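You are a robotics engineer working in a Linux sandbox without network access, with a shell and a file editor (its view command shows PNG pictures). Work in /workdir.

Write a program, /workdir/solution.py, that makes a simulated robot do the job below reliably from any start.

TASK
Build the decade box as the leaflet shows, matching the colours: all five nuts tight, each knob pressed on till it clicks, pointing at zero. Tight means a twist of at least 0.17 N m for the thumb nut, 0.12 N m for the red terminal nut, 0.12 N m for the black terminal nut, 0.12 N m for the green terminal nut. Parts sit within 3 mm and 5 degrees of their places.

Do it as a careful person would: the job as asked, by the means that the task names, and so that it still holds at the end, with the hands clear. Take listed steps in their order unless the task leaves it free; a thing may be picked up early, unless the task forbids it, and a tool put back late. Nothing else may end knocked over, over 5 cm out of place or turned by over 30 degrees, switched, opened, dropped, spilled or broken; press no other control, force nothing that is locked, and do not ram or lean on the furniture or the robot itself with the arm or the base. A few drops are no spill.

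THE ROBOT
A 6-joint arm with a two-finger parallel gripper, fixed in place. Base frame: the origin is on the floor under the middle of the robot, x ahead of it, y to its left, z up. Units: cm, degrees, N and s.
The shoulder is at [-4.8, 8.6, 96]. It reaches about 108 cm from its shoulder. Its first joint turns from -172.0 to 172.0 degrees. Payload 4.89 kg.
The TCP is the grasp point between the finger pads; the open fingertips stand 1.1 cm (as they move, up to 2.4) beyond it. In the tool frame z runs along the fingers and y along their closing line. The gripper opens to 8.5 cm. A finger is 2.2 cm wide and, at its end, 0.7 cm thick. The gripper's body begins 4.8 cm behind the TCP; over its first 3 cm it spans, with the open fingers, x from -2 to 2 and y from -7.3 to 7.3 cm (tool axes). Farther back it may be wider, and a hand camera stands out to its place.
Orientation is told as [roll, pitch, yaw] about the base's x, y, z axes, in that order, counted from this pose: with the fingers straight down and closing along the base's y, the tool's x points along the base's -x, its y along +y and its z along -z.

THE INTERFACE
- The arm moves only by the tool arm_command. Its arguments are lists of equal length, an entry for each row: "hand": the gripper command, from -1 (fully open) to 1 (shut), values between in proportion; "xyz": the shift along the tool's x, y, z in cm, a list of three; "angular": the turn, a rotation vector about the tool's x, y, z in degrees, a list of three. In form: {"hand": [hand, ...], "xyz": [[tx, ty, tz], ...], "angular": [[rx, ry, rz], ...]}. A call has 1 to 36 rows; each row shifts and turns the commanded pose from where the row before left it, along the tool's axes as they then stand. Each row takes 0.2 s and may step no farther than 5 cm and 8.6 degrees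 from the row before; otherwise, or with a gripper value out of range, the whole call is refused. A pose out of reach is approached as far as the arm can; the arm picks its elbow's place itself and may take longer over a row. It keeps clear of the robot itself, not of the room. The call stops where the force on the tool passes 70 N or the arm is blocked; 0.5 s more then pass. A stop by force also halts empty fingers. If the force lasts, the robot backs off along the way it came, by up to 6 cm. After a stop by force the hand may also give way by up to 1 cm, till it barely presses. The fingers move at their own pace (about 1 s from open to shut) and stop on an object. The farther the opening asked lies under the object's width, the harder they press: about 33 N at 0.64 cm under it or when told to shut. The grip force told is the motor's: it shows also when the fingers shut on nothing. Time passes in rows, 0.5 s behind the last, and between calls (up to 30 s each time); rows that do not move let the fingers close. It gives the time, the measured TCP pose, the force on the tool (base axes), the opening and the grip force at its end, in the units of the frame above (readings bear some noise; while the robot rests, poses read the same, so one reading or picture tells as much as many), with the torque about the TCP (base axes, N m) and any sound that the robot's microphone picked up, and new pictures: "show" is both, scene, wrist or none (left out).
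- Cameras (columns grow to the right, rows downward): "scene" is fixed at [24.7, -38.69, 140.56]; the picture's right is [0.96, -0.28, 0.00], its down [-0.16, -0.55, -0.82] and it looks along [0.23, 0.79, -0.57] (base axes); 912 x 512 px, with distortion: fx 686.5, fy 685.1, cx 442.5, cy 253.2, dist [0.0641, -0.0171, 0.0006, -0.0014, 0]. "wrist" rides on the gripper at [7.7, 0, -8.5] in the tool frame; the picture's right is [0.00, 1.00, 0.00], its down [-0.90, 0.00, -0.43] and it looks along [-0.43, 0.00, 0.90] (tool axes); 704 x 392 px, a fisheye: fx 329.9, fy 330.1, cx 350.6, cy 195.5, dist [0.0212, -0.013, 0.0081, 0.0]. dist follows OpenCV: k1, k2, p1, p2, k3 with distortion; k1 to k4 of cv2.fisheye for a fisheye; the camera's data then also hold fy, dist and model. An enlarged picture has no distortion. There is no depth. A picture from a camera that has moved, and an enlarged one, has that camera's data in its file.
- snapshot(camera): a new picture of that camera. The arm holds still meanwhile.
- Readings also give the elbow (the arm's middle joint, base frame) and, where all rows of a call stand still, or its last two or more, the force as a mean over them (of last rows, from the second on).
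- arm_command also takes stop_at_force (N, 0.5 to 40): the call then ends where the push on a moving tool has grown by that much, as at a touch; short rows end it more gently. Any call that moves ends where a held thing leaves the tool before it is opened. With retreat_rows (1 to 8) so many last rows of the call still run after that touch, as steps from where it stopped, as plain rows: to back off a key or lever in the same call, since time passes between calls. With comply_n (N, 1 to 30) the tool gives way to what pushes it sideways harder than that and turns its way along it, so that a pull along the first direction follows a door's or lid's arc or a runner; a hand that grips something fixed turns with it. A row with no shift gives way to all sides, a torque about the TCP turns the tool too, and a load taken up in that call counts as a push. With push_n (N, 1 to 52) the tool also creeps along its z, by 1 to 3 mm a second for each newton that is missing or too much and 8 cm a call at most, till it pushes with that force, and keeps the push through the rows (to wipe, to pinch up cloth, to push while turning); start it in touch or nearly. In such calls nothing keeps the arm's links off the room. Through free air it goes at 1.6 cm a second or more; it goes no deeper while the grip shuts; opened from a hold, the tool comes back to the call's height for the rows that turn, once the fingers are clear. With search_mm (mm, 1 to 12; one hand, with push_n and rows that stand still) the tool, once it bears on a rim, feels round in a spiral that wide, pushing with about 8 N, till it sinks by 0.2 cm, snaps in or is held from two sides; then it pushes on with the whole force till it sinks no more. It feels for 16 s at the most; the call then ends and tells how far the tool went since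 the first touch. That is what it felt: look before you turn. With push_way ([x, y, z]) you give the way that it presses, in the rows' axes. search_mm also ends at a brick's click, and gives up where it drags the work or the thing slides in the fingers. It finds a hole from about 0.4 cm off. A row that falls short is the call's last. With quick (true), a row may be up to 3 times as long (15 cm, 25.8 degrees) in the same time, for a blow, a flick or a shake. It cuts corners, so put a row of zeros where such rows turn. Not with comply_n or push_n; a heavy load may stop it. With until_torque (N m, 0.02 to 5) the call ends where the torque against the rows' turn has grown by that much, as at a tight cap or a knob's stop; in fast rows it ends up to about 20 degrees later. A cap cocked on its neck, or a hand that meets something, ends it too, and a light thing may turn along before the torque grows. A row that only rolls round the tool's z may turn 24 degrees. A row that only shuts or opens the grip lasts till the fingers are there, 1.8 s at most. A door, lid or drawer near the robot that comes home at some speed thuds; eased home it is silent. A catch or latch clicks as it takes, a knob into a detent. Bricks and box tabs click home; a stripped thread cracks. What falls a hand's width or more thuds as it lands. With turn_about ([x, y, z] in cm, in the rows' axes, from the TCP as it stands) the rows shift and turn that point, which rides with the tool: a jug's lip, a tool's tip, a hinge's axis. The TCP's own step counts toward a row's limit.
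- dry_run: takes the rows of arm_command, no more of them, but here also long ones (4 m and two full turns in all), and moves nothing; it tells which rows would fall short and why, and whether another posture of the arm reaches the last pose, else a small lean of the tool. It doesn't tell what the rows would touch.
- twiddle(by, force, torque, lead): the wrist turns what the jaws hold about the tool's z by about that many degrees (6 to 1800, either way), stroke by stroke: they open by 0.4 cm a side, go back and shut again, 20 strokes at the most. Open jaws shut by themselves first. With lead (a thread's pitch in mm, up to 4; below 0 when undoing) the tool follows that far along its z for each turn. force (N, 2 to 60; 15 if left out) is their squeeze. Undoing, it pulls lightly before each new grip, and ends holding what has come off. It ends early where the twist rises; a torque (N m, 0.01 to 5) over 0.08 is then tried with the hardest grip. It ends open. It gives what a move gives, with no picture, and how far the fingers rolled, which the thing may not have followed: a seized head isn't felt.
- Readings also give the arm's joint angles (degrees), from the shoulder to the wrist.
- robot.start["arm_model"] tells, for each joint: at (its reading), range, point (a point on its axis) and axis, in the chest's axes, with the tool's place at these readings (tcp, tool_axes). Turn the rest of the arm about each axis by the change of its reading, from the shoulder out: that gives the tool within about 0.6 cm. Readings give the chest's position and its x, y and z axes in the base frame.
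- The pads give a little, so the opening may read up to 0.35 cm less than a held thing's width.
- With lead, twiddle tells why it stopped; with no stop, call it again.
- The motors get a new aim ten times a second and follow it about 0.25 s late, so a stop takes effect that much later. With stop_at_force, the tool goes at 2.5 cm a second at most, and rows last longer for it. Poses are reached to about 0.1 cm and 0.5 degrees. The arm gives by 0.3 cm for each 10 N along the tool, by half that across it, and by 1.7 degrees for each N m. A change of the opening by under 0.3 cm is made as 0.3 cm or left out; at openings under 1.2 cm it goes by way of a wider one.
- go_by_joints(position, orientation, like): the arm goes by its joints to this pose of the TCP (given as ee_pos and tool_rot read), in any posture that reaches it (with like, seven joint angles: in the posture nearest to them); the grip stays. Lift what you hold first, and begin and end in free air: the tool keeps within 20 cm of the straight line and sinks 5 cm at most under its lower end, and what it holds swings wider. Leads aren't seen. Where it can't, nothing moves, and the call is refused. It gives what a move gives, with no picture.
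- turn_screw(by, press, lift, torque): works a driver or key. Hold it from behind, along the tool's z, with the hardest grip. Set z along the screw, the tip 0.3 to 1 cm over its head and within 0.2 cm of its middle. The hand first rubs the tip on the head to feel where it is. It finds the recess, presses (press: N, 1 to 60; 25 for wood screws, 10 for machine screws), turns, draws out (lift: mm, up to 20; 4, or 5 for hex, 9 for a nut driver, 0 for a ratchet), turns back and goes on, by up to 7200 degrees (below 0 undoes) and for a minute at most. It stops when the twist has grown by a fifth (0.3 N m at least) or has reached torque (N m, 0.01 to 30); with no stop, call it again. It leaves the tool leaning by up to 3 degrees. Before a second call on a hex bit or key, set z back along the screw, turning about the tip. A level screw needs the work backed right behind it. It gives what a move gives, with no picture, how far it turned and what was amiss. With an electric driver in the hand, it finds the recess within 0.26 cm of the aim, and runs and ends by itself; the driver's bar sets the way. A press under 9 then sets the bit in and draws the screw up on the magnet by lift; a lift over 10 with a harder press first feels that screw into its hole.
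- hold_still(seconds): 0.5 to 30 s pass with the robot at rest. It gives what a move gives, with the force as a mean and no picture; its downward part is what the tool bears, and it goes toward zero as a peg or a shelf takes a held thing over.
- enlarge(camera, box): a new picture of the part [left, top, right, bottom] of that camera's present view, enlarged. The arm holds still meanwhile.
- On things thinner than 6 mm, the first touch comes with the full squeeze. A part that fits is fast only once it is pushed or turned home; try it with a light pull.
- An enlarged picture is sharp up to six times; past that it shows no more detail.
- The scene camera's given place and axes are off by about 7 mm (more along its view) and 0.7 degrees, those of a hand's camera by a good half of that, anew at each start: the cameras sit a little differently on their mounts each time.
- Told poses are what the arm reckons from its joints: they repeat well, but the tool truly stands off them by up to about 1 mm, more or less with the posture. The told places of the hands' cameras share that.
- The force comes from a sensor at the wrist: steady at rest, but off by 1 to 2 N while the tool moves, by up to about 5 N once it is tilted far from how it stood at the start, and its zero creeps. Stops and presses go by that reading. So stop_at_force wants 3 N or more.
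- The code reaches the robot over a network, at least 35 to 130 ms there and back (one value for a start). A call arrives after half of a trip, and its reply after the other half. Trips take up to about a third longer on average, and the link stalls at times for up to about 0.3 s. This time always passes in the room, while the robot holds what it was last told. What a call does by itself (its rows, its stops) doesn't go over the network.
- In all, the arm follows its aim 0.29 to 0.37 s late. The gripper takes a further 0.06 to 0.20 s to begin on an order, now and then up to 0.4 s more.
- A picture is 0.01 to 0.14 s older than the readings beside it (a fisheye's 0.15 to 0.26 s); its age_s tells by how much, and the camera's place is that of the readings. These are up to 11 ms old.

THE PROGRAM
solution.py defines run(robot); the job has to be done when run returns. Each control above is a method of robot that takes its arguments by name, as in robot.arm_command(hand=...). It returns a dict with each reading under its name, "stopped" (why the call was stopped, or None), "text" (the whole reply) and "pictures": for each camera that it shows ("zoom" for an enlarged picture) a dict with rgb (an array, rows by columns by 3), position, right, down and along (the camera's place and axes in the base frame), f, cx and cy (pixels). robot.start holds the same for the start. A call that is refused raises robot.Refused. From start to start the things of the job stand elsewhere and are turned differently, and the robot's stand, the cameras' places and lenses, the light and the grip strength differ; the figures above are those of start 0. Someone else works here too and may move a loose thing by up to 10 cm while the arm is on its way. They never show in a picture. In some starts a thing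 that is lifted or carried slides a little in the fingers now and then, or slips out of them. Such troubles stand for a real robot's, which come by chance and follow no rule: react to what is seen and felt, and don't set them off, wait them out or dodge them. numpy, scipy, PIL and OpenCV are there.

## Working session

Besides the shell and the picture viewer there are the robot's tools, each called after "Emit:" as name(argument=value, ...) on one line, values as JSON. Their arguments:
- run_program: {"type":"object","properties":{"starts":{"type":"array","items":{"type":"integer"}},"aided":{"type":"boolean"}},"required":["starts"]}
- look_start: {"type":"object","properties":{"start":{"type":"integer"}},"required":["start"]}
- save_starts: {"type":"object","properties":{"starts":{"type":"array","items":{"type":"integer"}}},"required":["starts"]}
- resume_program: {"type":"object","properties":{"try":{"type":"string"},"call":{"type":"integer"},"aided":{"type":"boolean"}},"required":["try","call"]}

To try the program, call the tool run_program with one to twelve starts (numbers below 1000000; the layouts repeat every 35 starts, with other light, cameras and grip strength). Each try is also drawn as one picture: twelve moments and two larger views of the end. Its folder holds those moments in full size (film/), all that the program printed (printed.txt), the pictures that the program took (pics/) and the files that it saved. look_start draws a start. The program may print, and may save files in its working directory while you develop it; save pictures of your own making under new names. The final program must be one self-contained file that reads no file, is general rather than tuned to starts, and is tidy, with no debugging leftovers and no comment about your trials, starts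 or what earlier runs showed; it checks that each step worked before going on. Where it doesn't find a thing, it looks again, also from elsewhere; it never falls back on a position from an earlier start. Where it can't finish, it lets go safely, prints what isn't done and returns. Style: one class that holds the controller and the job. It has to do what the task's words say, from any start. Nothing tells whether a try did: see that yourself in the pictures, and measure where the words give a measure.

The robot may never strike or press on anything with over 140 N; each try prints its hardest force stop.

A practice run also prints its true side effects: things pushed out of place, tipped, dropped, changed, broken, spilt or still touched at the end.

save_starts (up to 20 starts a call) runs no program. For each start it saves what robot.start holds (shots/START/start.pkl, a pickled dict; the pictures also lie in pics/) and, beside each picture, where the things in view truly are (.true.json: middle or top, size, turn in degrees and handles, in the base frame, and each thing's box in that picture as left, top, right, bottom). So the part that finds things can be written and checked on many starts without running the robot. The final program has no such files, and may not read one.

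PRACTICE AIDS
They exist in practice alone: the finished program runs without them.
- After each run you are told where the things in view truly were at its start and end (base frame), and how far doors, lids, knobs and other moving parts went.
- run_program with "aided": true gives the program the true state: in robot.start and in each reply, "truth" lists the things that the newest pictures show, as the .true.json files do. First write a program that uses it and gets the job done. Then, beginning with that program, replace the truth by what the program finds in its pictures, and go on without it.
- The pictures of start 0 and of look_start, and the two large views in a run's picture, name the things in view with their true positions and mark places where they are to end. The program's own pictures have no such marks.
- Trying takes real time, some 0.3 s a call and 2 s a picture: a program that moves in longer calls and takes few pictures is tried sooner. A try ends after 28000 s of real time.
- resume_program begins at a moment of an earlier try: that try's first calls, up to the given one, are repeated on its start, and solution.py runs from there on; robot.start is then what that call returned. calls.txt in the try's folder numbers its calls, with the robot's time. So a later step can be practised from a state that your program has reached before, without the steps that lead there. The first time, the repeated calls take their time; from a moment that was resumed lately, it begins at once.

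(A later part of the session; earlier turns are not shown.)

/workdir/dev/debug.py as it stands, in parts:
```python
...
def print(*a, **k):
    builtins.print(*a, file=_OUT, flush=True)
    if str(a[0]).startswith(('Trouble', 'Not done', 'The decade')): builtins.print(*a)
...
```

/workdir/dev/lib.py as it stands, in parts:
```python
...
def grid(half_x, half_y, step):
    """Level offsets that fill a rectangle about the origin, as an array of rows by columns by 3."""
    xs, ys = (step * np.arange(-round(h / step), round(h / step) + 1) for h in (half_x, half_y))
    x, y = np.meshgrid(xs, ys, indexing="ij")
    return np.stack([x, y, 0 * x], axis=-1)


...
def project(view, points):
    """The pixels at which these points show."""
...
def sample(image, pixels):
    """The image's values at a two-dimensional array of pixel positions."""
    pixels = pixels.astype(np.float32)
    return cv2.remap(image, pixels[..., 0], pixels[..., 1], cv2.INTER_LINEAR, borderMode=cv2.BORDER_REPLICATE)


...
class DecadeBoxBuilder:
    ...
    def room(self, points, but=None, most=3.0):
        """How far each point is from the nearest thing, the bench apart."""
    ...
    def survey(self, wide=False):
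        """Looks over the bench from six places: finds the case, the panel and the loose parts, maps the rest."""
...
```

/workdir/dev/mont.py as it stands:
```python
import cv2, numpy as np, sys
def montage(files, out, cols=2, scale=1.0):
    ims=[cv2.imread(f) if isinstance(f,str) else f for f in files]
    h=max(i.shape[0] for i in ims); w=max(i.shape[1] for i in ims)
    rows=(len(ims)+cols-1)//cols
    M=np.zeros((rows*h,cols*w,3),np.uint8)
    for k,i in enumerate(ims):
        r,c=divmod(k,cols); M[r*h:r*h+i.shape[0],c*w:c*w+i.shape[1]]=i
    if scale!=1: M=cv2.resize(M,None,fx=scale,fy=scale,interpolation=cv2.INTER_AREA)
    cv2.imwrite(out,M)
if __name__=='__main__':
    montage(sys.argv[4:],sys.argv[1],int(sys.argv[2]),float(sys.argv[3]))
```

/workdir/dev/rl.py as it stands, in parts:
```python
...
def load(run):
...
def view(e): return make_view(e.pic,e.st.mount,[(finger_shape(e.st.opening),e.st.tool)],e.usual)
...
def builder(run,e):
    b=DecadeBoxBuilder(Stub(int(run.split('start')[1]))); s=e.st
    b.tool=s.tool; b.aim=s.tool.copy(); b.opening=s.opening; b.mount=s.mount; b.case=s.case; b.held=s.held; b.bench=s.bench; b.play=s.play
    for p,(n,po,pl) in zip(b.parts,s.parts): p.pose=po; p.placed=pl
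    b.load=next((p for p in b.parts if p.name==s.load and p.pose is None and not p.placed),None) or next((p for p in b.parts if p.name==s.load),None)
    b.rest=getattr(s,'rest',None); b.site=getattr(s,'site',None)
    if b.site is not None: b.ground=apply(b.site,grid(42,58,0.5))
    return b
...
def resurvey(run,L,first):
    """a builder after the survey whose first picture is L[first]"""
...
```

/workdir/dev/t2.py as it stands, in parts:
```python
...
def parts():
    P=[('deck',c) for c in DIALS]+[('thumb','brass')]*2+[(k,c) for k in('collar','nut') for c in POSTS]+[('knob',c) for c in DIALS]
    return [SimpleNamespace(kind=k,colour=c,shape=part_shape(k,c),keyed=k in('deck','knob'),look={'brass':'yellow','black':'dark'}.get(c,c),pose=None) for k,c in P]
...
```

Emit:
run_program(starts=[1438,5,7,19,33,34,23], aided=true)

```text
start 1438: the program ran to its end; ended at 396 s after 167 calls; force stops 0; side effects: none; picture: runs/034_start1438/film.png
truly, at the start (base frame, cm): steel case middle [65.6, 57.1, 77.3], turned 98.0 degrees; red switch deck middle [45.9, 79.3, 76.7], turned 66.0 degrees; yellow switch deck middle [38.1, 68.6, 76.7], turned -157.0 degrees; green switch deck middle [68.6, 79.8, 76.7], turned -2.0 degrees; blue switch deck middle [38.4, 57.9, 76.7], turned -48.0 degrees; dial panel middle [50.3, 54.7, 76.8], turned -86.0 degrees; red terminal collar middle [59.1, 37.9, 74.6], turned 138.0 degrees; black terminal collar middle [39.8, 39.6, 74.6], turned 27.0 degrees; green terminal collar middle [53.9, 23.1, 74.6], turned -75.0 degrees; thumb nut middle [63.7, 39.6, 74.8], turned -125.0 degrees; thumb nut middle [74.7, 36.5, 74.8], turned -176.0 degrees; red terminal nut middle [47.0, 38.3, 75.0], turned 113.0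 degrees; black terminal nut middle [62.0, 32.8, 75.0], turned -28.0 degrees; green terminal nut middle [52.3, 37.0, 75.0], turned -27.0 degrees; red pointer knob middle [51.8, 75.2, 74.9], turned -169.0 degrees; yellow pointer knob middle [75.9, 67.9, 74.9], turned 54.0 degrees
truly, at the end (base frame, cm): steel case middle [65.6, 57.1, 77.3], turned 98.0 degrees; red switch deck middle [64.8, 50.0, 77.4], turned 98.0 degrees; yellow switch deck middle [64.2, 54.6, 77.4], turned 98.0 degrees; green switch deck middle [63.5, 59.1, 77.4], turned 98.0 degrees; blue switch deck middle [62.9, 63.6, 77.4], turned 98.0 degrees; dial panel middle [50.3, 54.7, 76.8], turned -86.0 degrees; red terminal collar middle [59.1, 37.9, 74.6], turned 138.0 degrees; black terminal collar middle [39.8, 39.6, 74.6], turned 27.0 degrees; green terminal collar middle [53.9, 23.1, 74.6], turned -75.0 degrees; thumb nut middle [63.7, 39.6, 74.8], turned -125.0 degrees; thumb nut middle [74.7, 36.5, 74.8], turned -176.0 degrees; red terminal nut middle [47.0, 38.3, 75.0], turned 113.0 degrees; black terminal nut middle [62.0, 32.8, 75.0], turned -28.0 degrees; green terminal nut middle [52.3, 37.0, 75.0], turned -27.0 degrees; red pointer knob middle [51.8, 75.2, 74.9], turned -169.0 degrees; yellow pointer knob middle [75.9, 67.9, 74.9], turned 54.0 degrees
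Trouble: the green deck wouldn't go onto its place.

start 5: the program ran to its end; ended at 766 s after 238 calls; force stops 0; side effects: none; picture: runs/034_start5/film.png
truly, at the start (base frame, cm): steel case middle [67.9, 51.4, 77.3], turned -81.0 degrees; red switch deck middle [79.1, 58.9, 76.7], turned -90.0 degrees; yellow switch deck middle [42.3, 48.5, 76.7], turned -25.0 degrees; green switch deck middle [71.4, 75.1, 76.7], turned -7.0 degrees; blue switch deck middle [46.6, 75.2, 76.7], turned 71.0 degrees; dial panel middle [52.6, 49.9, 76.8], turned -87.0 degrees; red terminal collar middle [57.9, 33.4, 74.6], turned -150.0 degrees; black terminal collar middle [79.7, 47.0, 74.6], turned -40.0 degrees; green terminal collar middle [68.3, 24.2, 74.6], turned 108.0 degrees; thumb nut middle [77.7, 35.7, 74.8], turned 59.0 degrees; thumb nut middle [69.8, 36.7, 74.8], turned -77.0 degrees; red terminal nut middle [57.6, 27.7, 75.0], turned -71.0 degrees; black terminal nut middle [71.4, 31.6, 75.0], turned -180.0 degrees; green terminal nut middle [63.8, 29.3, 75.0], turned 88.0 degrees; red pointer knob middle [59.5, 74.9, 74.9], turned 36.0 degrees; yellow pointer knob middle [69.7, 67.6, 74.9], turned 121.0 degrees
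truly, at the end (base frame, cm): steel case middle [67.9, 51.4, 77.3], turned -81.0 degrees; red switch deck middle [68.6, 58.5, 77.4], turned -81.0 degrees; yellow switch deck middle [69.3, 54.0, 77.4], turned -81.0 degrees; green switch deck middle [70.1, 49.4, 77.4], turned -79.0 degrees; blue switch deck middle [70.9, 44.9, 77.4], turned -81.0 degrees; dial panel middle [52.6, 49.9, 76.8], turned -87.0 degrees; red terminal collar middle [57.9, 33.4, 74.6], turned -150.0 degrees; black terminal collar middle [79.7, 47.0, 74.6], turned -40.0 degrees; green terminal collar middle [68.3, 24.2, 74.6], turned 108.0 degrees; thumb nut middle [77.7, 35.7, 74.8], turned 59.0 degrees; thumb nut middle [69.8, 36.7, 74.8], turned -77.0 degrees; red terminal nut middle [57.6, 27.7, 75.0], turned -71.0 degrees; black terminal nut middle [71.4, 31.6, 75.0], turned -180.0 degrees; green terminal nut middle [63.8, 29.3, 75.0], turned 88.0 degrees; red pointer knob middle [59.5, 74.9, 74.9], turned 36.0 degrees; yellow pointer knob middle [69.7, 67.6, 74.9], turned 121.0 degrees
Trouble INJECTED drop of red deck row 4 of 15 [79.001 58.984 87.252]
Trouble: the red deck slipped out of the fingers.
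Trouble INJECTED blocked red deck
Trouble: the fingers didn't close on the yellow deck.
Trouble INJECTED drop of green deck row 4 of 15 [71.454 74.768 87.303]
Trouble: the green deck slipped out of the fingers.
Trouble INJECTED blocked green deck

start 7: the program ran to its end; ended at 588 s after 195 calls; force stops 0; side effects: none; picture: runs/034_start7/film.png
truly, at the start (base frame, cm): steel case middle [72.6, -25.8, 77.3], turned -133.0 degrees; red switch deck middle [83.0, -12.1, 76.7], turned -109.0 degrees; yellow switch deck middle [75.9, -0.8, 76.7], turned -148.0 degrees; green switch deck middle [81.8, 1.8, 76.7], turned -148.0 degrees; blue switch deck middle [91.3, -20.0, 76.7], turned -136.0 degrees; dial panel middle [63.4, -9.6, 76.8], turned -130.0 degrees; red terminal collar middle [56.2, -31.2, 74.6], turned -121.0 degrees; black terminal collar middle [49.0, -32.8, 74.6], turned -122.0 degrees; green terminal collar middle [45.1, -41.4, 74.6], turned -178.0 degrees; thumb nut middle [75.5, -36.8, 74.8], turned -106.0 degrees; thumb nut middle [67.3, -41.0, 74.8], turned 28.0 degrees; red terminal nut middle [53.7, -28.1, 75.0], turned -160.0 degrees; black terminal nut middle [58.4, -35.1, 75.0], turned -154.0 degrees; green terminal nut middle [56.2, -24.5, 75.0], turned -65.0 degrees; red pointer knob middle [74.1, 11.1, 74.9], turned 40.0 degrees; yellow pointer knob middle [94.3, -9.1, 74.9], turned -7.0 degrees
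truly, at the end (base frame, cm): steel case middle [72.6, -25.8, 77.3], turned -133.0 degrees; red switch deck middle [78.6, -22.1, 77.4], turned -133.0 degrees; yellow switch deck middle [75.5, -25.4, 77.4], turned -132.0 degrees; green switch deck middle [72.4, -28.8, 77.4], turned -133.0 degrees; blue switch deck middle [69.2, -32.2, 77.4], turned -132.0 degrees; dial panel middle [63.4, -9.6, 76.8], turned -130.0 degrees; red terminal collar middle [56.2, -31.2, 74.6], turned -121.0 degrees; black terminal collar middle [49.0, -32.8, 74.6], turned -122.0 degrees; green terminal collar middle [45.1, -41.4, 74.6], turned -178.0 degrees; thumb nut middle [75.5, -36.8, 74.8], turned -106.0 degrees; thumb nut middle [67.3, -41.0, 74.8], turned 28.0 degrees; red terminal nut middle [53.7, -28.1, 75.0], turned -160.0 degrees; black terminal nut middle [58.4, -35.1, 75.0], turned -154.0 degrees; green terminal nut middle [56.2, -24.5, 75.0], turned -65.0 degrees; red pointer knob middle [74.1, 11.1, 74.9], turned 40.0 degrees; yellow pointer knob middle [94.3, -9.1, 74.9], turned -7.0 degrees
Trouble INJECTED drop of yellow deck row 9 of 20 [ 76.757 -12.162  86.976]
Trouble: the yellow deck slipped out of the fingers.
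Trouble INJECTED blocked yellow deck
Trouble INJECTED drop of blue deck row 4 of 15 [ 91.445 -20.308  86.947]
Trouble: the blue deck slipped out of the fingers.
Trouble INJECTED blocked blue deck

start 19: the program ran to its end; ended at 660 s after 224 calls; force stops 0; side effects: lk yellow lead b was pushed out of place; picture: runs/034_start19/film.png
truly, at the start (base frame, cm): steel case middle [76.9, 40.0, 77.3], turned -96.0 degrees; red switch deck middle [69.7, 59.5, 76.7], turned 87.0 degrees; yellow switch deck middle [76.7, 71.7, 76.7], turned 98.0 degrees; green switch deck middle [80.2, 55.9, 76.7], turned -133.0 degrees; blue switch deck middle [53.9, 42.4, 76.7], turned 173.0 degrees; dial panel middle [63.0, 41.2, 76.8], turned -90.0 degrees; red terminal collar middle [85.3, 19.8, 74.6], turned 61.0 degrees; black terminal collar middle [77.6, 11.3, 74.6], turned 65.0 degrees; green terminal collar middle [64.7, 24.1, 74.6], turned 28.0 degrees; thumb nut middle [77.8, 24.2, 74.8], turned -160.0 degrees; thumb nut middle [96.3, 16.1, 74.8], turned 86.0 degrees; red terminal nut middle [56.7, 19.1, 75.0], turned -85.0 degrees; black terminal nut middle [76.8, 20.0, 75.0], turned -19.0 degrees; green terminal nut middle [66.6, 13.6, 75.0], turned 39.0 degrees; red pointer knob middle [59.7, 56.0, 74.9], turned 164.0 degrees; yellow pointer knob middle [85.9, 59.5, 74.9], turned -136.0 degrees
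truly, at the end (base frame, cm): steel case middle [76.9, 40.0, 77.3], turned -96.0 degrees; red switch deck middle [79.4, 46.6, 77.4], turned -96.0 degrees; yellow switch deck middle [78.9, 42.1, 77.4], turned -96.0 degrees; green switch deck middle [78.4, 37.5, 77.4], turned -96.0 degrees; blue switch deck middle [78.0, 32.9, 77.4], turned -95.0 degrees; dial panel middle [63.0, 41.2, 76.8], turned -90.0 degrees; red terminal collar middle [85.3, 19.8, 74.6], turned 61.0 degrees; black terminal collar middle [77.6, 11.3, 74.6], turned 65.0 degrees; green terminal collar middle [64.7, 24.1, 74.6], turned 28.0 degrees; thumb nut middle [77.8, 24.2, 74.8], turned -160.0 degrees; thumb nut middle [96.3, 16.1, 74.8], turned 86.0 degrees; red terminal nut middle [56.7, 19.1, 75.0], turned -85.0 degrees; black terminal nut middle [76.8, 20.0, 75.0], turned -19.0 degrees; green terminal nut middle [66.6, 13.6, 75.0], turned 39.0 degrees; yellow pointer knob middle [70.4, 56.7, 74.9], turned 146.0 degrees; green pointer knob middle [53.9, 52.2, 74.9], turned -53.0 degrees
Trouble INJECTED drop of yellow deck row 7 of 18 [75.307 71.206 94.14 ]
Trouble: the yellow deck slipped out of the fingers.
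Trouble INJECTED blocked yellow deck
Trouble INJECTED drop of green deck row 3 of 14 [80.172 55.792 85.532]
Trouble: the green deck slipped out of the fingers.
Trouble INJECTED blocked green deck

start 33: the program ran to its end; ended at 508 s after 173 calls; force stops 0; side effects: none; picture: runs/034_start33/film.png
truly, at the start (base frame, cm): steel case middle [76.6, 40.1, 77.3], turned -94.0 degrees; red switch deck middle [47.9, 49.7, 76.7], turned -49.0 degrees; yellow switch deck middle [68.9, 60.0, 76.7], turned -71.0 degrees; green switch deck middle [83.8, 60.1, 76.7], turned 160.0 degrees; blue switch deck middle [49.4, 64.2, 76.7], turned -23.0 degrees; dial panel middle [59.4, 39.0, 76.8], turned -84.0 degrees; red terminal collar middle [74.3, 15.1, 74.6], turned -157.0 degrees; black terminal collar middle [57.1, 24.3, 74.6], turned -57.0 degrees; green terminal collar middle [47.5, 31.5, 74.6], turned 58.0 degrees; thumb nut middle [85.6, 19.7, 74.8], turned 178.0 degrees; thumb nut middle [80.7, 17.1, 74.8], turned -135.0 degrees; red terminal nut middle [59.6, 16.0, 75.0], turned -160.0 degrees; black terminal nut middle [76.2, 25.7, 75.0], turned 7.0 degrees; green terminal nut middle [65.9, 22.5, 75.0], turned 101.0 degrees; red pointer knob middle [58.6, 57.5, 74.9], turned -81.0 degrees; yellow pointer knob middle [70.6, 66.5, 74.9], turned 170.0 degrees
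truly, at the end (base frame, cm): steel case middle [76.6, 40.1, 77.3], turned -94.0 degrees; red switch deck middle [78.9, 46.9, 77.4], turned -94.0 degrees; yellow switch deck middle [78.6, 42.3, 77.4], turned -94.0 degrees; green switch deck middle [78.2, 37.7, 77.4], turned -94.0 degrees; blue switch deck middle [78.0, 33.1, 77.4], turned -94.0 degrees; dial panel middle [59.4, 39.0, 76.8], turned -84.0 degrees; red terminal collar middle [74.3, 15.1, 74.6], turned -157.0 degrees; black terminal collar middle [57.1, 24.3, 74.6], turned -57.0 degrees; green terminal collar middle [47.5, 31.5, 74.6], turned 58.0 degrees; thumb nut middle [85.6, 19.7, 74.8], turned 178.0 degrees; thumb nut middle [80.7, 17.1, 74.8], turned -135.0 degrees; red terminal nut middle [59.6, 16.0, 75.0], turned -160.0 degrees; black terminal nut middle [76.2, 25.7, 75.0], turned 7.0 degrees; green terminal nut middle [65.9, 22.5, 75.0], turned 101.0 degrees; red pointer knob middle [58.6, 57.5, 74.9], turned -81.0 degrees; yellow pointer knob middle [70.6, 66.5, 74.9], turned 170.0 degrees
Trouble INJECTED drop of red deck row 12 of 23 [67.426 47.996 87.083]
Trouble: the red deck slipped out of the fingers.
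Trouble INJECTED blocked red deck
Trouble INJECTED drop of green deck row 4 of 15 [82.892 59.299 87.273]
Trouble: the green deck slipped out of the fingers.
Trouble INJECTED blocked green deck

start 34: the program ran to its end; ended at 454 s after 159 calls; force stops 0; side effects: none; picture: runs/034_start34/film.png
truly, at the start (base frame, cm): steel case middle [70.6, 45.8, 77.3], turned -86.0 degrees; red switch deck middle [45.3, 69.0, 76.7], turned 104.0 degrees; yellow switch deck middle [43.3, 48.1, 76.7], turned 175.0 degrees; green switch deck middle [82.4, 67.2, 76.7], turned 95.0 degrees; blue switch deck middle [62.9, 71.0, 76.7], turned -87.0 degrees; dial panel middle [53.9, 51.9, 76.8], turned -96.0 degrees; red terminal collar middle [54.8, 36.9, 74.6], turned 172.0 degrees; black terminal collar middle [52.8, 22.1, 74.6], turned -30.0 degrees; green terminal collar middle [47.0, 28.0, 74.6], turned 43.0 degrees; thumb nut middle [77.9, 26.7, 74.8], turned 54.0 degrees; thumb nut middle [75.1, 21.6, 74.8], turned -175.0 degrees; red terminal nut middle [63.4, 30.5, 75.0], turned -28.0 degrees; black terminal nut middle [57.0, 28.1, 75.0], turned 35.0 degrees; green terminal nut middle [61.8, 21.9, 75.0], turned -176.0 degrees; red pointer knob middle [57.5, 66.9, 74.9], turned 70.0 degrees; yellow pointer knob middle [72.0, 67.5, 74.9], turned 36.0 degrees
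truly, at the end (base frame, cm): steel case middle [70.6, 45.8, 77.3], turned -86.0 degrees; red switch deck middle [72.0, 52.8, 77.4], turned -86.0 degrees; yellow switch deck middle [72.3, 48.2, 77.4], turned -87.0 degrees; green switch deck middle [72.6, 43.6, 77.4], turned -86.0 degrees; blue switch deck middle [72.9, 39.0, 77.4], turned -87.0 degrees; dial panel middle [53.9, 51.9, 76.8], turned -96.0 degrees; red terminal collar middle [54.8, 36.9, 74.6], turned 172.0 degrees; black terminal collar middle [52.8, 22.1, 74.6], turned -30.0 degrees; green terminal collar middle [47.0, 28.0, 74.6], turned 43.0 degrees; thumb nut middle [77.9, 26.7, 74.8], turned 54.0 degrees; thumb nut middle [75.1, 21.6, 74.8], turned -175.0 degrees; red terminal nut middle [63.4, 30.5, 75.0], turned -28.0 degrees; black terminal nut middle [57.0, 28.1, 75.0], turned 35.0 degrees; green terminal nut middle [61.8, 21.9, 75.0], turned -176.0 degrees; red pointer knob middle [57.5, 66.9, 74.9], turned 70.0 degrees; yellow pointer knob middle [72.0, 67.5, 74.9], turned 36.0 degrees
Trouble INJECTED drop of green deck row 4 of 15 [81.571 66.638 87.293]
Trouble: the green deck slipped out of the fingers.
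Trouble INJECTED blocked green deck

start 23: the program ran to its end; ended at 776 s after 267 calls; force stops 0; side effects: none; picture: runs/034_start23/film.png
truly, at the start (base frame, cm): steel case middle [63.3, 51.0, 77.3], turned -89.0 degrees; red switch deck middle [70.5, 71.1, 76.7], turned -17.0 degrees; yellow switch deck middle [77.9, 75.3, 76.7], turned -93.0 degrees; green switch deck middle [74.0, 47.6, 76.7], turned 61.0 degrees; blue switch deck middle [49.1, 71.1, 76.7], turned -45.0 degrees; dial panel middle [49.1, 48.7, 76.8], turned -91.0 degrees; red terminal collar middle [57.0, 29.1, 74.6], turned -129.0 degrees; black terminal collar middle [38.8, 30.0, 74.6], turned -10.0 degrees; green terminal collar middle [36.6, 35.8, 74.6], turned 14.0 degrees; thumb nut middle [69.3, 35.8, 74.8], turned 120.0 degrees; thumb nut middle [62.6, 33.7, 74.8], turned 1.0 degrees; red terminal nut middle [58.0, 34.2, 75.0], turned -75.0 degrees; black terminal nut middle [71.9, 22.3, 75.0], turned -25.0 degrees; green terminal nut middle [49.6, 33.8, 75.0], turned -69.0 degrees; red pointer knob middle [52.0, 63.9, 74.9], turned 134.0 degrees; yellow pointer knob middle [64.4, 66.5, 74.9], turned 144.0 degrees
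truly, at the end (base frame, cm): steel case middle [63.3, 51.0, 77.3], turned -89.0 degrees; red switch deck middle [65.1, 57.9, 77.4], turned -89.0 degrees; yellow switch deck middle [65.2, 53.4, 77.4], turned -89.0 degrees; green switch deck middle [65.2, 48.7, 77.4], turned -89.0 degrees; blue switch deck middle [65.3, 44.2, 77.4], turned -89.0 degrees; dial panel middle [49.1, 48.7, 76.8], turned -91.0 degrees; red terminal collar middle [57.0, 29.1, 74.6], turned -129.0 degrees; black terminal collar middle [38.8, 30.0, 74.6], turned -10.0 degrees; green terminal collar middle [36.6, 35.8, 74.6], turned 14.0 degrees; thumb nut middle [69.3, 35.8, 74.8], turned 120.0 degrees; thumb nut middle [62.6, 33.7, 74.8], turned 1.0 degrees; red terminal nut middle [58.0, 34.2, 75.0], turned -75.0 degrees; black terminal nut middle [71.9, 22.3, 75.0], turned -25.0 degrees; green terminal nut middle [49.6, 33.8, 75.0], turned -69.0 degrees; red pointer knob middle [52.0, 63.9, 74.9], turned 134.0 degrees; yellow pointer knob middle [64.4, 66.5, 74.9], turned 144.0 degrees
Trouble INJECTED drop of red deck row 4 of 15 [69.752 71.07  87.192]
Trouble: the red deck slipped out of the fingers.
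Trouble INJECTED blocked red deck
Trouble INJECTED drop of yellow deck row 3 of 14 [77.508 74.657 85.515]
Trouble: the yellow deck slipped out of the fingers.
Trouble INJECTED blocked yellow deck
Trouble: the green deck slipped out of the fingers.
Trouble: the green deck wouldn't go onto its place.
```

```bash
cd /workdir; grep -v "fit measure\|fit seen" runs/034_start19/debug.txt | cut -c1-230 | sed -n 8,120p
```

```text
    grasp [69.331 59.5   78.814] yaw 177 lean 0 detours 0.0 w 2.18 crowd 0.00 stretch 76.2 roll -143 0.4s
      TRUE red switch deck [69.7, 59.5, 76.7] 87.0 0 [74.0, 79.3]
    held [0.004 0.    4.814] w 2.2 g 32.0
  lower_onto red deck t 75.0 #23
      TRUE red switch deck [81.5, 46.3, 84.7] -96.0 0 [82.1, 87.4]
      think [81.408 46.306 84.609] yaw -95.9 tilt 0.6
    settled [-0.03   0.056 -0.028] [0.16 0.36 0.41] t 89.2
    #32 arm_command t 91.5 [79.69, 46.58, 79.53] [0.1, 0.5, -6.0] F [-0.1, 0.7, 0.5] Tz 0.01 w 2.2 g 31.7   stopped in row 9: the force on the tool changed by as much as was asked
    foot [-0.002 -0.01   0.592]
      TRUE red switch deck [79.4, 46.6, 77.4] -96.0 0 [74.7, 80.0]
install yellow deck t 94.6 #36
  pick yellow deck t 94.6 #36
    grasp [75.651 71.445 79.04 ] yaw 8 lean 30 detours 1.0 w 2.18 crowd 0.00 stretch 80.5 roll 30 0.3s
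      TRUE yellow switch deck [76.7, 71.7, 76.7] 98.0 0 [74.0, 79.3]
    grasp [75.678 71.458 79.04 ] yaw 9 lean 30 detours 1.0 w 2.18 crowd 0.01 stretch 80.3 roll 29 0.3s
      TRUE yellow switch deck [76.7, 71.7, 76.7] 98.0 0 [74.0, 79.3]
    held [ 1.992 -0.     4.614] w 2.2 g 31.3
  put_down  t 108.5 #43
    place [63.409 63.682 73.996] tilt 0 lean 30 0.3s
Trouble INJECTED drop of yellow deck row 7 of 18 [75.307 71.206 94.14 ]
    #44 arm_command t 113.7 [75.42, 71.09, 94.13] [0.3, -29.8, 9.7] F [0.1, 0.8, -0.3] Tz -0.06 w 0.0 g 25.6 thud  
Trouble: the yellow deck slipped out of the fingers.
  take_stock yellow deck t 113.7 #44
  survey  t 116.2 #46
   case [76.766 39.863 73.996] -95.90569725424128 [('yellow deck', [73.7, 73.6]), ('green deck', [80.3, 55.5]), ('blue deck', [53.7, 41.9]), ('white panel', [62.9, 41.1]), ('brass thumb nut', [77.6, 24.1]), ('brass thumb nut', [96
      TRUE yellow switch deck [71.4, 74.3, 75.4] 16.0 92 [73.9, 77.0]
Trouble INJECTED blocked yellow deck
  make_room yellow deck t 132.7 #52
  inspect yellow deck t 132.7 #52
      think [71.387 74.3   75.512] tilt 89 heading -164
      TRUE yellow switch deck [71.4, 74.3, 75.4] 16.0 92 [73.9, 77.0]
  drag yellow deck t 171.4 #58
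    pinch [71.641 73.48  76.597] yaw -80 lean 30 open 6.3 foot [72.484 74.249 73.996]
    dragged to [72.433 68.309 74.249] w 6.2
  survey  t 204.8 #65
   case [76.793 39.866 73.996] -96.01576413058056 [('yellow deck', [73.9, 68.5]), ('green deck', [80.3, 55.5]), ('blue deck', [53.7, 41.9]), ('white panel', [62.9, 41.1]), ('brass thumb nut', [77.6, 24.0]), ('brass thumb nut', [96
      TRUE yellow switch deck [71.3, 68.3, 75.4] 15.0 92 [73.8, 77.0]
install yellow deck t 221.1 #71
  pick yellow deck t 221.1 #71
  inspect yellow deck t 221.1 #71
      think [71.304 68.32  75.433] tilt 92 heading -165
      TRUE yellow switch deck [71.3, 68.3, 75.4] 15.0 92 [73.8, 77.0]
    grasp [73.052 68.758 77.162] yaw 15 lean 12 detours 2.4 w 3.68 crowd 0.00 stretch 80.8 roll 24 0.6s
    held [-0.547 -0.35   1.733] w 3.68 g 32.1
  put_down  t 280.6 #81
    place [69.146 58.145 75.513] tilt 92 lean 12 0.3s
    #84 arm_command t 290.6 [68.7, 59.03, 77.13] [0.2, -11.8, -39.9] F [0.8, 0.5, 1.0] Tz -0.01 w 3.68 g 32.1   stopped in row 12: the force on the tool changed by as much as was asked
  pick yellow deck t 293.7 #86
  inspect yellow deck t 293.7 #86
      think [67.324 60.124 75.429] tilt 92 heading 140
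      TRUE yellow switch deck [67.4, 60.1, 75.4] -40.0 92 [73.8, 77.0]
    grasp [65.436 61.266 76.729] yaw 140 lean 42 detours 1.0 w 2.18 crowd 0.00 stretch 74.8 roll -93 0.1s
    held [2.786 0.    4.109] w 2.2 g 31.3
  put_down  t 321.8 #96
    place [66.464 59.379 74.221] tilt 11 lean 39 0.3s
    #99 arm_command t 333.9 [66.51, 58.93, 79.28] [-0.1, -39.0, 99.4] F [-0.5, 0.3, 1.3] Tz -0.09 w 2.2 g 31.8   stopped in row 12: the force on the tool changed by as much as was asked
  pick yellow deck t 337.0 #101
  inspect yellow deck t 337.0 #101
      think [66.841 59.654 76.651] tilt 0 heading 0
      TRUE yellow switch deck [66.9, 59.7, 76.7] 107.0 0 [74.0, 79.3]
    grasp [66.504 59.548 78.814] yaw -17 lean 0 detours 0.0 w 2.18 crowd 0.00 stretch 74.2 roll 53 0.7s
    held [-0.044  0.     4.864] w 2.2 g 31.6
  lower_onto yellow deck t 369.1 #111
      TRUE yellow switch deck [77.3, 43.3, 84.7] -96.0 0 [82.1, 87.4]
      think [77.254 43.262 84.629] yaw -96.2 tilt 0.9
    settled [ 0.01   0.018 -0.029] [-0.3   0.07  0.18] t 378.1
    #117 arm_command t 380.6 [79.24, 42.04, 79.61] [-0.2, 0.6, 139.3] F [0.7, 0.6, 0.8] Tz 0.01 w 2.2 g 31.9   stopped in row 9: the force on the tool changed by as much as was asked
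    foot [-0.017 -0.015  0.631]
      TRUE yellow switch deck [78.9, 42.1, 77.4] -96.0 0 [74.7, 80.0]
install green deck t 383.4 #121
  pick green deck t 383.4 #121
    grasp [80.001 55.672 79.016] yaw 151 lean 15 detours 1.0 w 2.18 crowd 0.00 stretch 79.5 roll -120 0.1s
      TRUE green switch deck [80.2, 55.9, 76.7] -133.0 0 [74.0, 79.3]
    grasp [80.128 55.79  79.016] yaw 147 lean 15 detours 1.0 w 2.18 crowd 0.00 stretch 80.1 roll -115 0.1s
      TRUE green switch deck [80.2, 55.9, 76.7] -133.0 0 [74.0, 79.3]
    held [-1.026 -0.     4.916] w 2.16 g 31.5
  put_down  t 396.2 #128
    place [70.41  56.682 73.996] tilt 0 lean 15 0.4s
Trouble INJECTED drop of green deck row 3 of 14 [80.172 55.792 85.532]
Trouble: the green deck slipped out of the fingers.
  take_stock green deck t 400.7 #129
  survey  t 403.1 #131
   case [76.76  39.849 73.996] -95.9657739622539 [('green deck', [82.0, 56.6]), ('blue deck', [53.8, 41.9]), ('white panel', [62.9, 41.1]), ('brass thumb nut', [77.6, 24.1]), ('brass thumb nut', [96.1, 15.9]), ('red collar', [85.1
      TRUE green switch deck [84.0, 58.5, 75.9] -144.0 80 [74.0, 77.8]
Trouble INJECTED blocked green deck
  make_room green deck t 420.8 #137
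  pick yellow knob t 420.8 #137
  inspect yellow knob t 420.8 #137
      think [85.832 59.449 74.891] tilt 0 heading 0
      TRUE yellow pointer knob [85.9, 59.5, 74.9] -136.0 0 [74.0, 75.8]
    grasp [85.318 59.053 77.122] yaw 38 lean 30 detours 1.0 w 2.50 crowd 0.13 stretch 77.1 roll -9 0.5s
    held [0.928 0.    3.06 ] w 2.48 g 31.9
  put_down  t 476.0 #147
    place [70.41  56.682 73.996] tilt 0 lean 30 0.3s
    #150 arm_command t 486.9 [69.8, 57.19, 77.12] [0.1, -29.9, -40.4] F [0.7, 1.0, 1.3] Tz -0.03 w 2.48 g 32.5   stopped in row 13: the force on the tool changed by as much as was asked
install green deck t 490.2 #152
  pick green deck t 490.2 #152
  inspect green deck t 490.2 #152
      think [84.271 58.746 75.42 ] tilt 92 heading 35
      TRUE green switch deck [84.4, 58.8, 75.4] 35.0 92 [73.9, 77.0]
    grasp [82.088 57.198 77.103] yaw 35 lean 18 detours 2.4 w 3.68 crowd 0.01 stretch 77.2 roll -7 0.1s
    held [ 0.564 -0.35   1.558] w 3.68 g 32.1
  put_down  t 517.6 #162
    place [66.146 59.144 75.513] tilt 92 lean 18 0.2s
    #165 arm_command t 528.3 [65.94, 58.94, 77.17] [0.3, -17.8, 139.7] F [0.3, -0.2, 1.1] Tz 0.03 w 3.68 g 32.0   stopped in row 12: the force on the tool changed by as much as was asked
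  pick green deck t 531.6 #167
  inspect green deck t 531.6 #167
      think [63.897 60.651 75.422] tilt 92 heading 139
      TRUE green switch deck [63.9, 60.7, 75.4] 139.0 92 [73.8, 77.0]
    grasp [62.472 62.345 76.71 ] yaw 139 lean 42 detours 1.0 w 2.18 crowd 0.00 stretch 74.2 roll -89 0.1s
    held [ 2.725 -0.     4.105] w 2.2 g 31.9
  put_down  t 561.1 #177
    place [63.564 60.915 74.221] tilt 11 lean 39 0.4s
```

View /workdir/runs/034_start19/film.png

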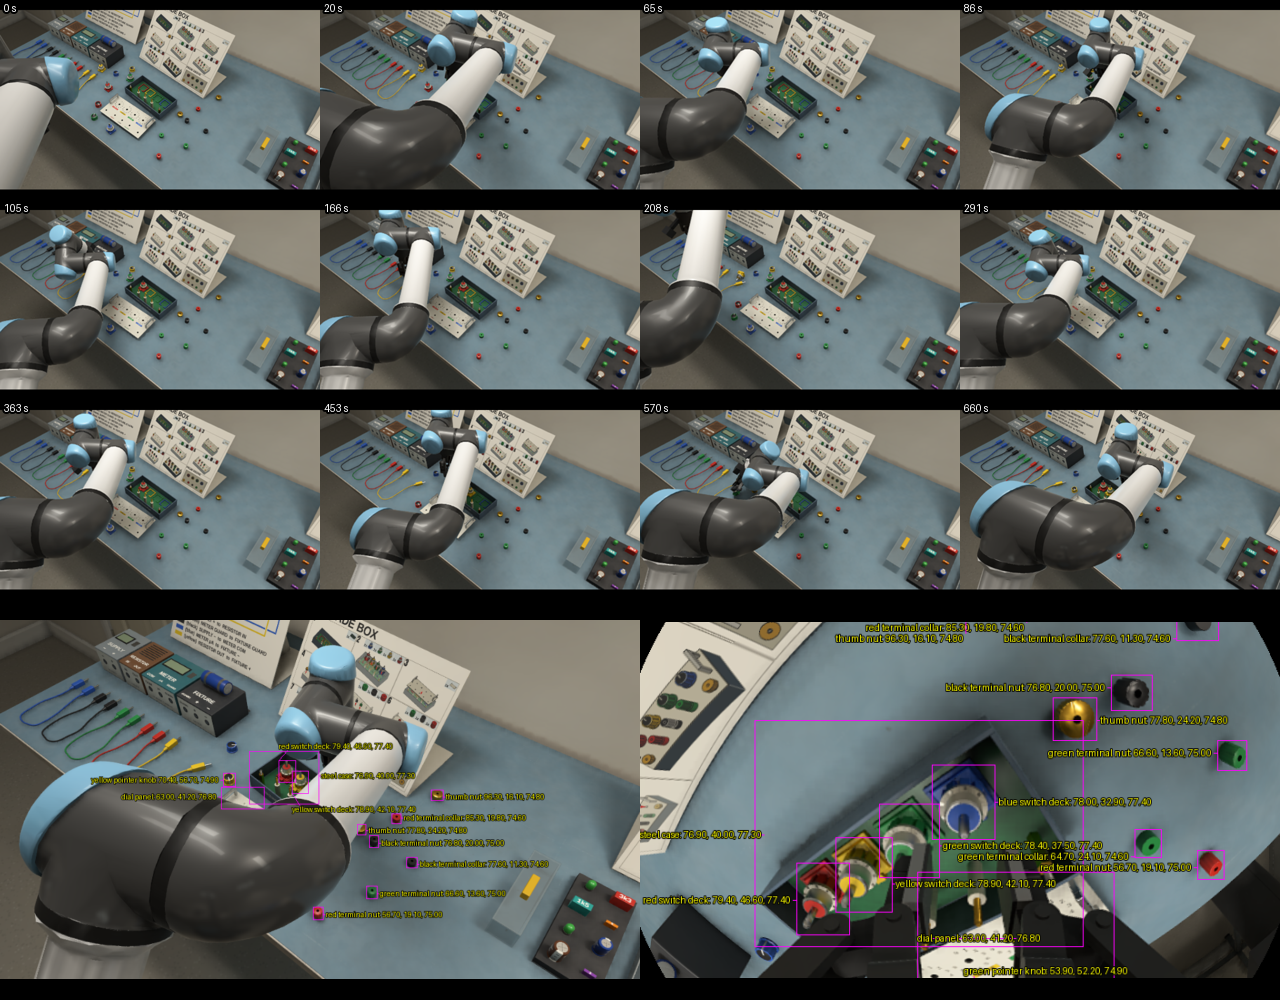

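```bash
cd /workdir/dev; cat > _a.py <<'EOF'
from rl import *
run='034_start19'; L=load(run); tags=[e.tag for e in L]
firsts=[i for i,t in enumerate(tags) if t=='survey' and tags[i-1]!='survey']; print(firsts)
def top(views,c,half=16,step=0.05):
    g=np.array([*c,74.4])+grid(half,half,step); out=[]
    for e in views:
        v=view(e); px=project(v,g); out.append(sample(e.pic['rgb'][...,::-1].copy(),px)[::-1,::-1])
    return out
ims=[top([L[f+0]],(68,70))[0] for f in firsts[:3]]
ins=[i for i,t in enumerate(tags) if t=='inspect'][:3]
b=resurvey(run,L,firsts[0])
b2=builder(run,L[firsts[1]]); 
e=L[ins[0]]; bb=builder(run,L[firsts[1]]); bb.parts[1].upset=True; bb.parts[1].last_seen=np.array([75,71,90]); it=iter(L[firsts[1]:firsts[1]+6]); bb.look_from=lambda *a: view(next(it)); bb.survey()
g=np.array([68,70,74.5])+grid(16,16,0.05); room=bb.room(g,bb.parts[1]); m=cv2.applyColorMap(np.clip((room+1)*60,0,255).astype(np.uint8),cv2.COLORMAP_JET)[::-1,::-1]
row2=[cv2.resize(L[i].pic['rgb'][...,::-1],(641,641)) for i in ins[:2]]+[m]
cv2.imwrite('look.png',np.vstack([np.hstack(ims),np.hstack(row2)]))
EOF
OMP_NUM_THREADS=1 python3 _a.py
```

```text
[6, 20, 29, 50]
```

View /workdir/dev/look.png

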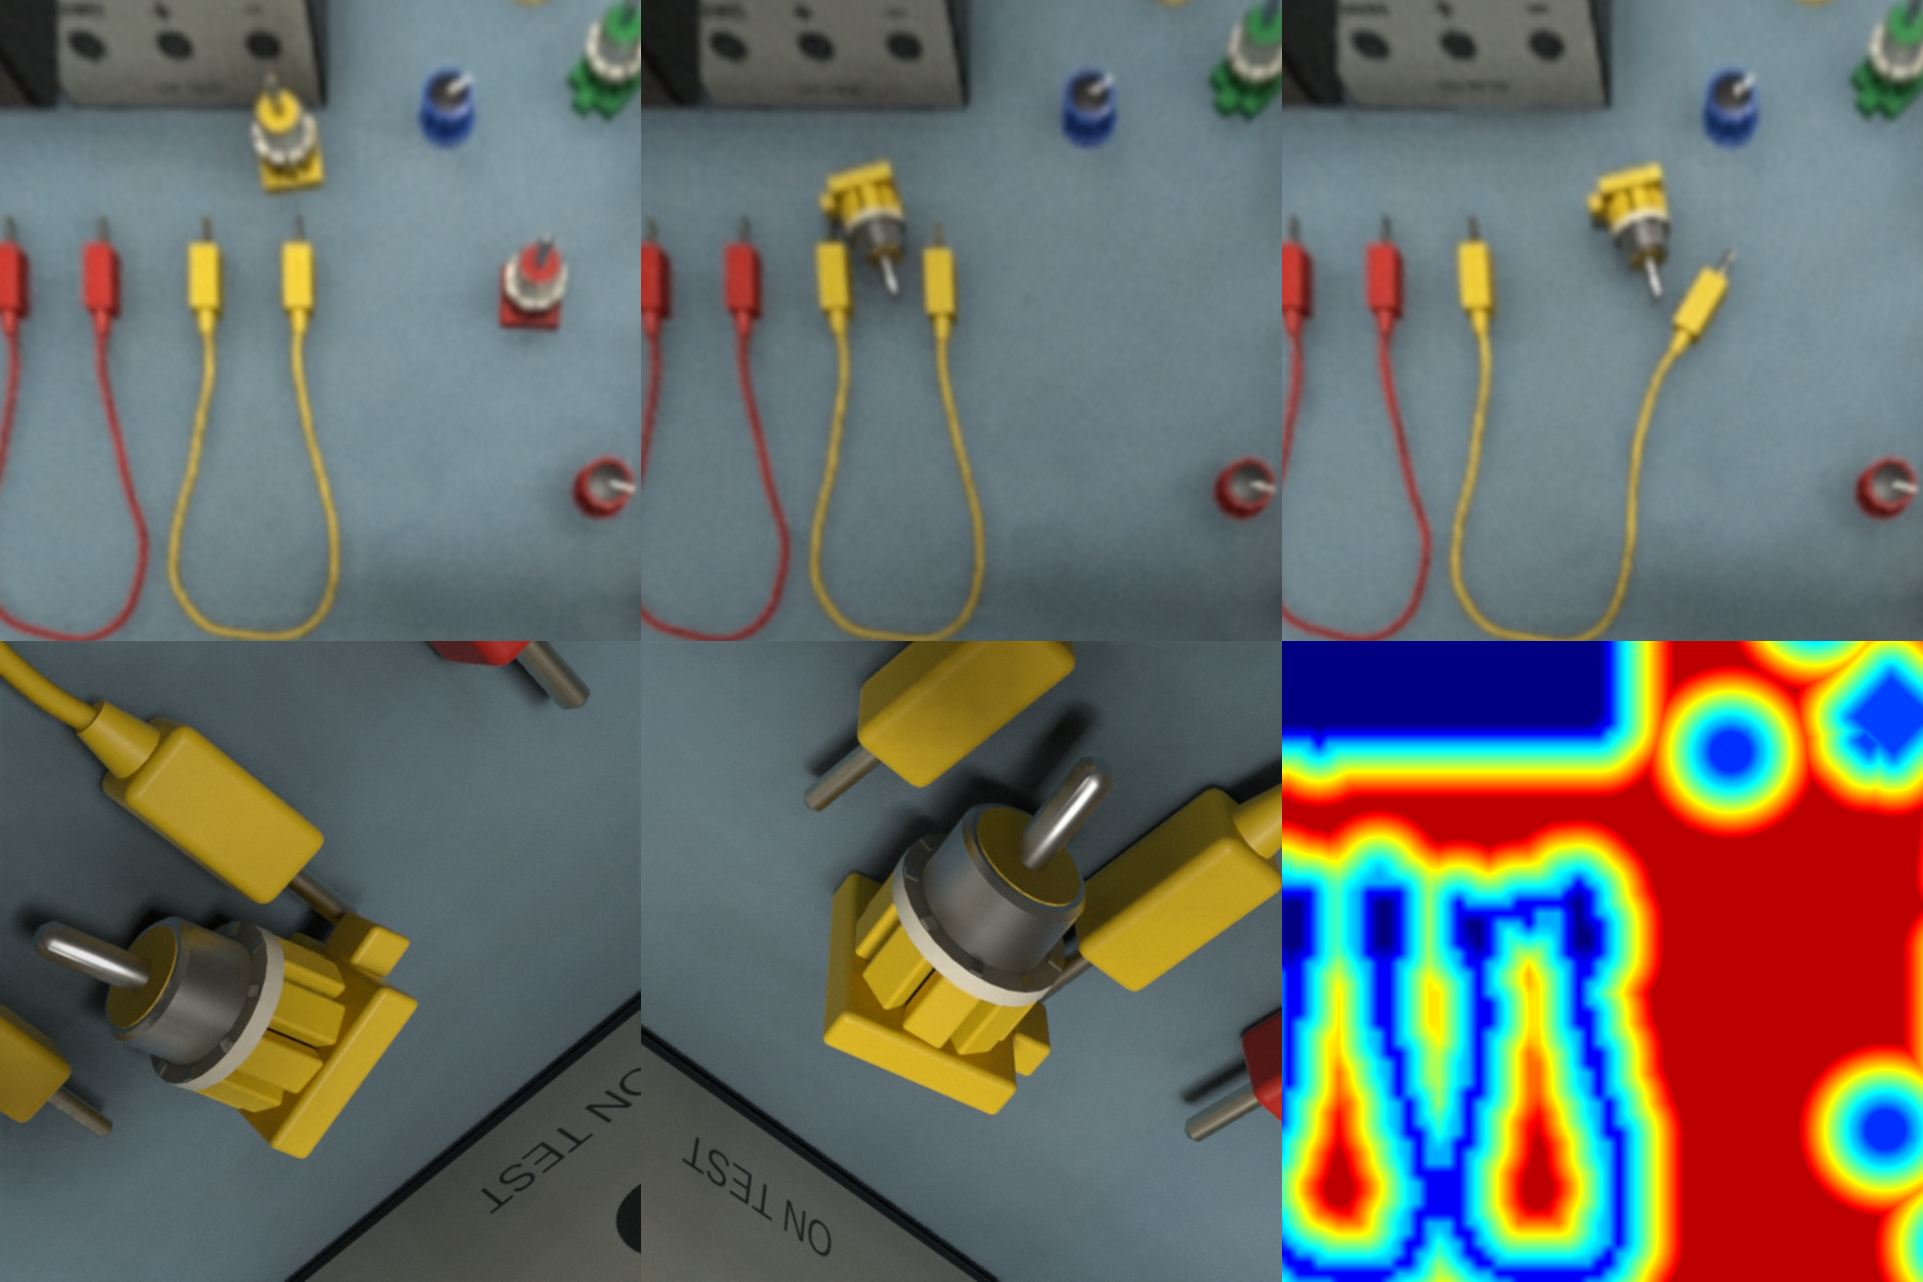

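```bash
cd /workdir; for k in 5 7 33 34 23; do echo "== $k"; grep -A12 "^  drag" runs/034_start$k/debug.txt | grep -E "pinch|dragged|TRUE|#[0-9]+ arm" | cut -c1-150 | awk '/pinch/{n=0} n++<3'; done; echo; grep -v "fit measure_case\|fit seen" runs/034_start1438/debug.txt | sed -n '/lower_onto green/,/install blue/p' | cut -c1-170 | grep -v "fit measure_loose" | head -70
```

```text
== 5
    pinch [79.593 54.906 76.425] yaw -0 lean 0 open 6.2 foot [79.593 55.904 74.089]
    dragged to [77.85  54.919 74.154] w 6.04
      TRUE red switch deck [77.6, 53.8, 75.4] 91.0 92 [73.8, 77.0]
    pinch [67.374 76.343 76.702] yaw 70 lean 30 open 6.2 foot [68.523 76.582 74.089]
    dragged to [65.39  71.469 74.417] w 6.04
      TRUE green switch deck [64.2, 71.4, 75.4] 161.0 92 [73.8, 77.0]
== 7
    pinch [ 81.177 -12.099  76.544] yaw 80 lean 0 open 4.6 foot [ 81.239 -12.11   73.959]
    dragged to [ 77.782 -10.151  74.195] w 4.08
      TRUE yellow switch deck [78.4, -11.2, 75.4] -85.0 92 [73.8, 77.0]
    pinch [ 91.667 -20.396  76.624] yaw -50 lean 0 open 3.9 foot [ 91.667 -20.396  73.959]
    dragged to [ 87.56  -16.12   74.105] w 3.71
== 33
    pinch [66.345 47.445 76.696] yaw 10 lean 0 open 4.6 foot [66.345 47.445 74.108]
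    dragged to [67.36  45.72  74.302] w 3.73
    pinch [83.004 59.044 76.961] yaw -120 lean 15 open 4.1 foot [83.204 59.391 74.108]
    dragged to [77.26  59.307 74.317] w 3.73
== 34
    pinch [77.889 67.589 76.876] yaw 20 lean 30 open 4.9 foot [78.552 67.894 74.073]
    dragged to [78.623 61.994 74.347] w 4.2
      TRUE green switch deck [77.3, 62.0, 75.8] 93.0 92 [73.9, 77.7]
== 23
    pinch [70.257 69.647 76.848] yaw -80 lean 15 open 4.1 foot [70.188 70.042 73.993]
    dragged to [69.71  68.085 74.156] w 3.73
    pinch [77.76  74.42  76.709] yaw 70 lean 40 open 5.1 foot [78.144 75.259 73.993]
    dragged to [76.744 73.919 74.114] w 4.92

  lower_onto green deck t 174.1 #72
      fit measure_load 29 [-0.059  0.079  0.052] [ 0.67  0.5  -0.  ] share 0.77 151
      fit measure_load 29 [-0.061  0.081  0.052] [ 0.7   0.54 -0.35] share 0.78 152
      TRUE green switch deck [65.1, 60.3, 84.8] 88.0 0 [82.1, 87.5]
      think [65.021 60.31  84.888] yaw 97.2 tilt 0.8
    settled [-0.026 -0.005 -0.02 ] [-0.04  0.13 -0.14] t 184.9
    #79 arm_command t 186.6 [63.27, 59.14, 80.09] [-0.2, -0.9, 42.3] F [-0.2, 0.4, 0.2] Tz -0.01 w 2.12 g 40.3   stopped in row 6: the force on the tool changed by as muc
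    settled [-0.021  0.026 -0.048] [-0.04  0.13 -0.14] t 188.4
    #81 arm_command t 190.1 [63.18, 59.01, 80.08] [-0.3, -0.8, 42.4] F [0.3, 0.2, 0.3] Tz 0.0 w 2.12 g 40.6   stopped in row 5: the force on the tool changed by as much a
    settled [ 0.01  -0.022 -0.012] [-0.04  0.13  0.36] t 195.4
    #85 arm_command t 197.1 [63.38, 59.27, 80.07] [-0.2, -0.8, 42.8] F [-0.4, 0.5, 0.0] Tz 0.0 w 2.12 g 40.7   stopped in row 6: the force on the tool changed by as much 
    settled [ 0.008  0.019 -0.02 ] [-0.04  0.13  0.36] t 198.9
    #87 arm_command t 200.4 [63.16, 59.23, 80.08] [-0.2, -0.8, 42.8] F [-0.1, 0.4, 0.3] Tz 0.0 w 2.12 g 40.4   stopped in row 4: the force on the tool changed by as much 
    settled [ 0.009 -0.029 -0.04 ] [-0.04  0.13  0.36] t 202.2
    #89 arm_command t 203.9 [63.37, 59.07, 80.08] [-0.2, -0.9, 42.8] F [-0.5, 0.4, -0.1] Tz 0.0 w 2.12 g 40.6   stopped in row 6: the force on the tool changed by as much
      fit measure_load 31 [ 0.05   0.011 -0.057] [ 0.29 -0.42  0.  ] share 0.75 157
      fit measure_load 31 [ 0.055  0.012 -0.058] [ 0.32 -0.5  -0.18] share 0.76 158
      TRUE green switch deck [65.1, 60.5, 84.7] 89.0 1 [82.0, 87.4]
      think [65.014 60.508 84.821] yaw 98.2 tilt 0.7
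    settled [ 0.044  0.033 -0.017] [0.1  0.09 0.13] t 216.4
    #98 arm_command t 218.2 [63.26, 59.17, 80.08] [-0.5, -0.8, 42.4] F [0.3, 0.4, 0.8] Tz 0.0 w 2.12 g 40.8   stopped in row 6: the force on the tool changed by as much a
    settled [0.073 0.005 0.055] [ 0.08 -0.41  0.03] t 225.3
    #103 arm_command t 227.2 [63.17, 59.1, 80.08] [-0.3, -1.1, 42.5] F [-0.6, 0.3, 0.2] Tz 0.0 w 2.12 g 41.1   stopped in row 7: the force on the tool changed by as much 
    settled [-0.014 -0.012 -0.039] [-0.04  0.11 -0.38] t 230.8
    #106 arm_command t 232.3 [63.38, 59.24, 80.09] [-0.7, -0.8, 42.0] F [-0.6, 0.5, -0.2] Tz -0.01 w 2.12 g 41.1   stopped in row 5: the force on the tool changed by as m
    settled [-0.01  -0.073  0.024] [-0.04  0.11  0.12] t 239.5
    #111 arm_command t 241.4 [63.25, 59.24, 80.06] [-0.7, -0.8, 42.5] F [-0.5, 0.5, 0.1] Tz -0.01 w 2.12 g 40.9   stopped in row 6: the force on the tool changed by as mu
    settled [-0.014 -0.01   0.012] [-0.04  0.11  0.12] t 243.2
    #113 arm_command t 244.9 [63.34, 59.07, 80.06] [-0.7, -0.8, 42.5] F [0.1, 0.7, 0.6] Tz 0.01 w 2.12 g 41.2   stopped in row 5: the force on the tool changed by as much
Trouble: the green deck wouldn't go onto its place.
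  take_stock green deck t 244.9 #113
  put_down  t 244.9 #113
    place [69.901 41.093 74.105] tilt 0 lean 1 0.3s
    #116 arm_command t 255.6 [69.91, 41.18, 78.91] [-0.7, -0.9, 24.5] F [0.6, 0.7, 0.4] Tz 0.0 w 2.12 g 40.6   stopped in row 13: the force on the tool changed by as much
  survey  t 262.0 #120
   case [65.648 56.972 74.105] 97.79746600634103 [('green deck', [69.9, 41.1]), ('blue deck', [38.7, 58.0]), ('white panel', [50.3, 54.6]), ('brass thumb nut', [63.6, 39.
install green deck t 280.0 #126
  pick green deck t 280.0 #126
  inspect green deck t 280.0 #126
      think [70.341 41.031 76.76 ] tilt 0 heading 0
      TRUE green switch deck [70.3, 41.0, 76.7] 70.0 0 [74.0, 79.3]
    grasp [70.009 41.15  78.923] yaw 125 lean 0 detours 0.0 w 2.18 crowd 0.00 stretch 65.3 roll -103 1.3s
    held [0.021 0.    4.875] w 2.21 g 40.8
  lower_onto green deck t 341.3 #136
      fit measure_load 42 [-0.024  0.057 -0.092] [ 0.75 -0.15 -0.  ] share 0.73 208
      fit measure_load 42 [-0.023  0.059 -0.097] [ 0.74 -0.14 -0.29] share 0.73 207
      TRUE green switch deck [61.7, 59.9, 84.8] 98.0 0 [82.1, 87.5]
      think [61.674 59.847 84.811] yaw 97.7 tilt 1.0
    settled [ 0.012 -0.034 -0.022] [-0.11 -0.15 -0.01] t 355.2
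    #145 arm_command t 358.0 [63.13, 59.05, 79.68] [-0.6, 0.6, 152.7] F [0.0, 0.8, 0.9] Tz -0.01 w 2.21 g 40.7   stopped in row 11: the force on the tool changed by as mu
    foot [-0.008  0.007  0.608]
      TRUE green switch deck [63.5, 59.1, 77.4] 98.0 0 [74.7, 80.0]
install blue deck t 361.9 #149
```

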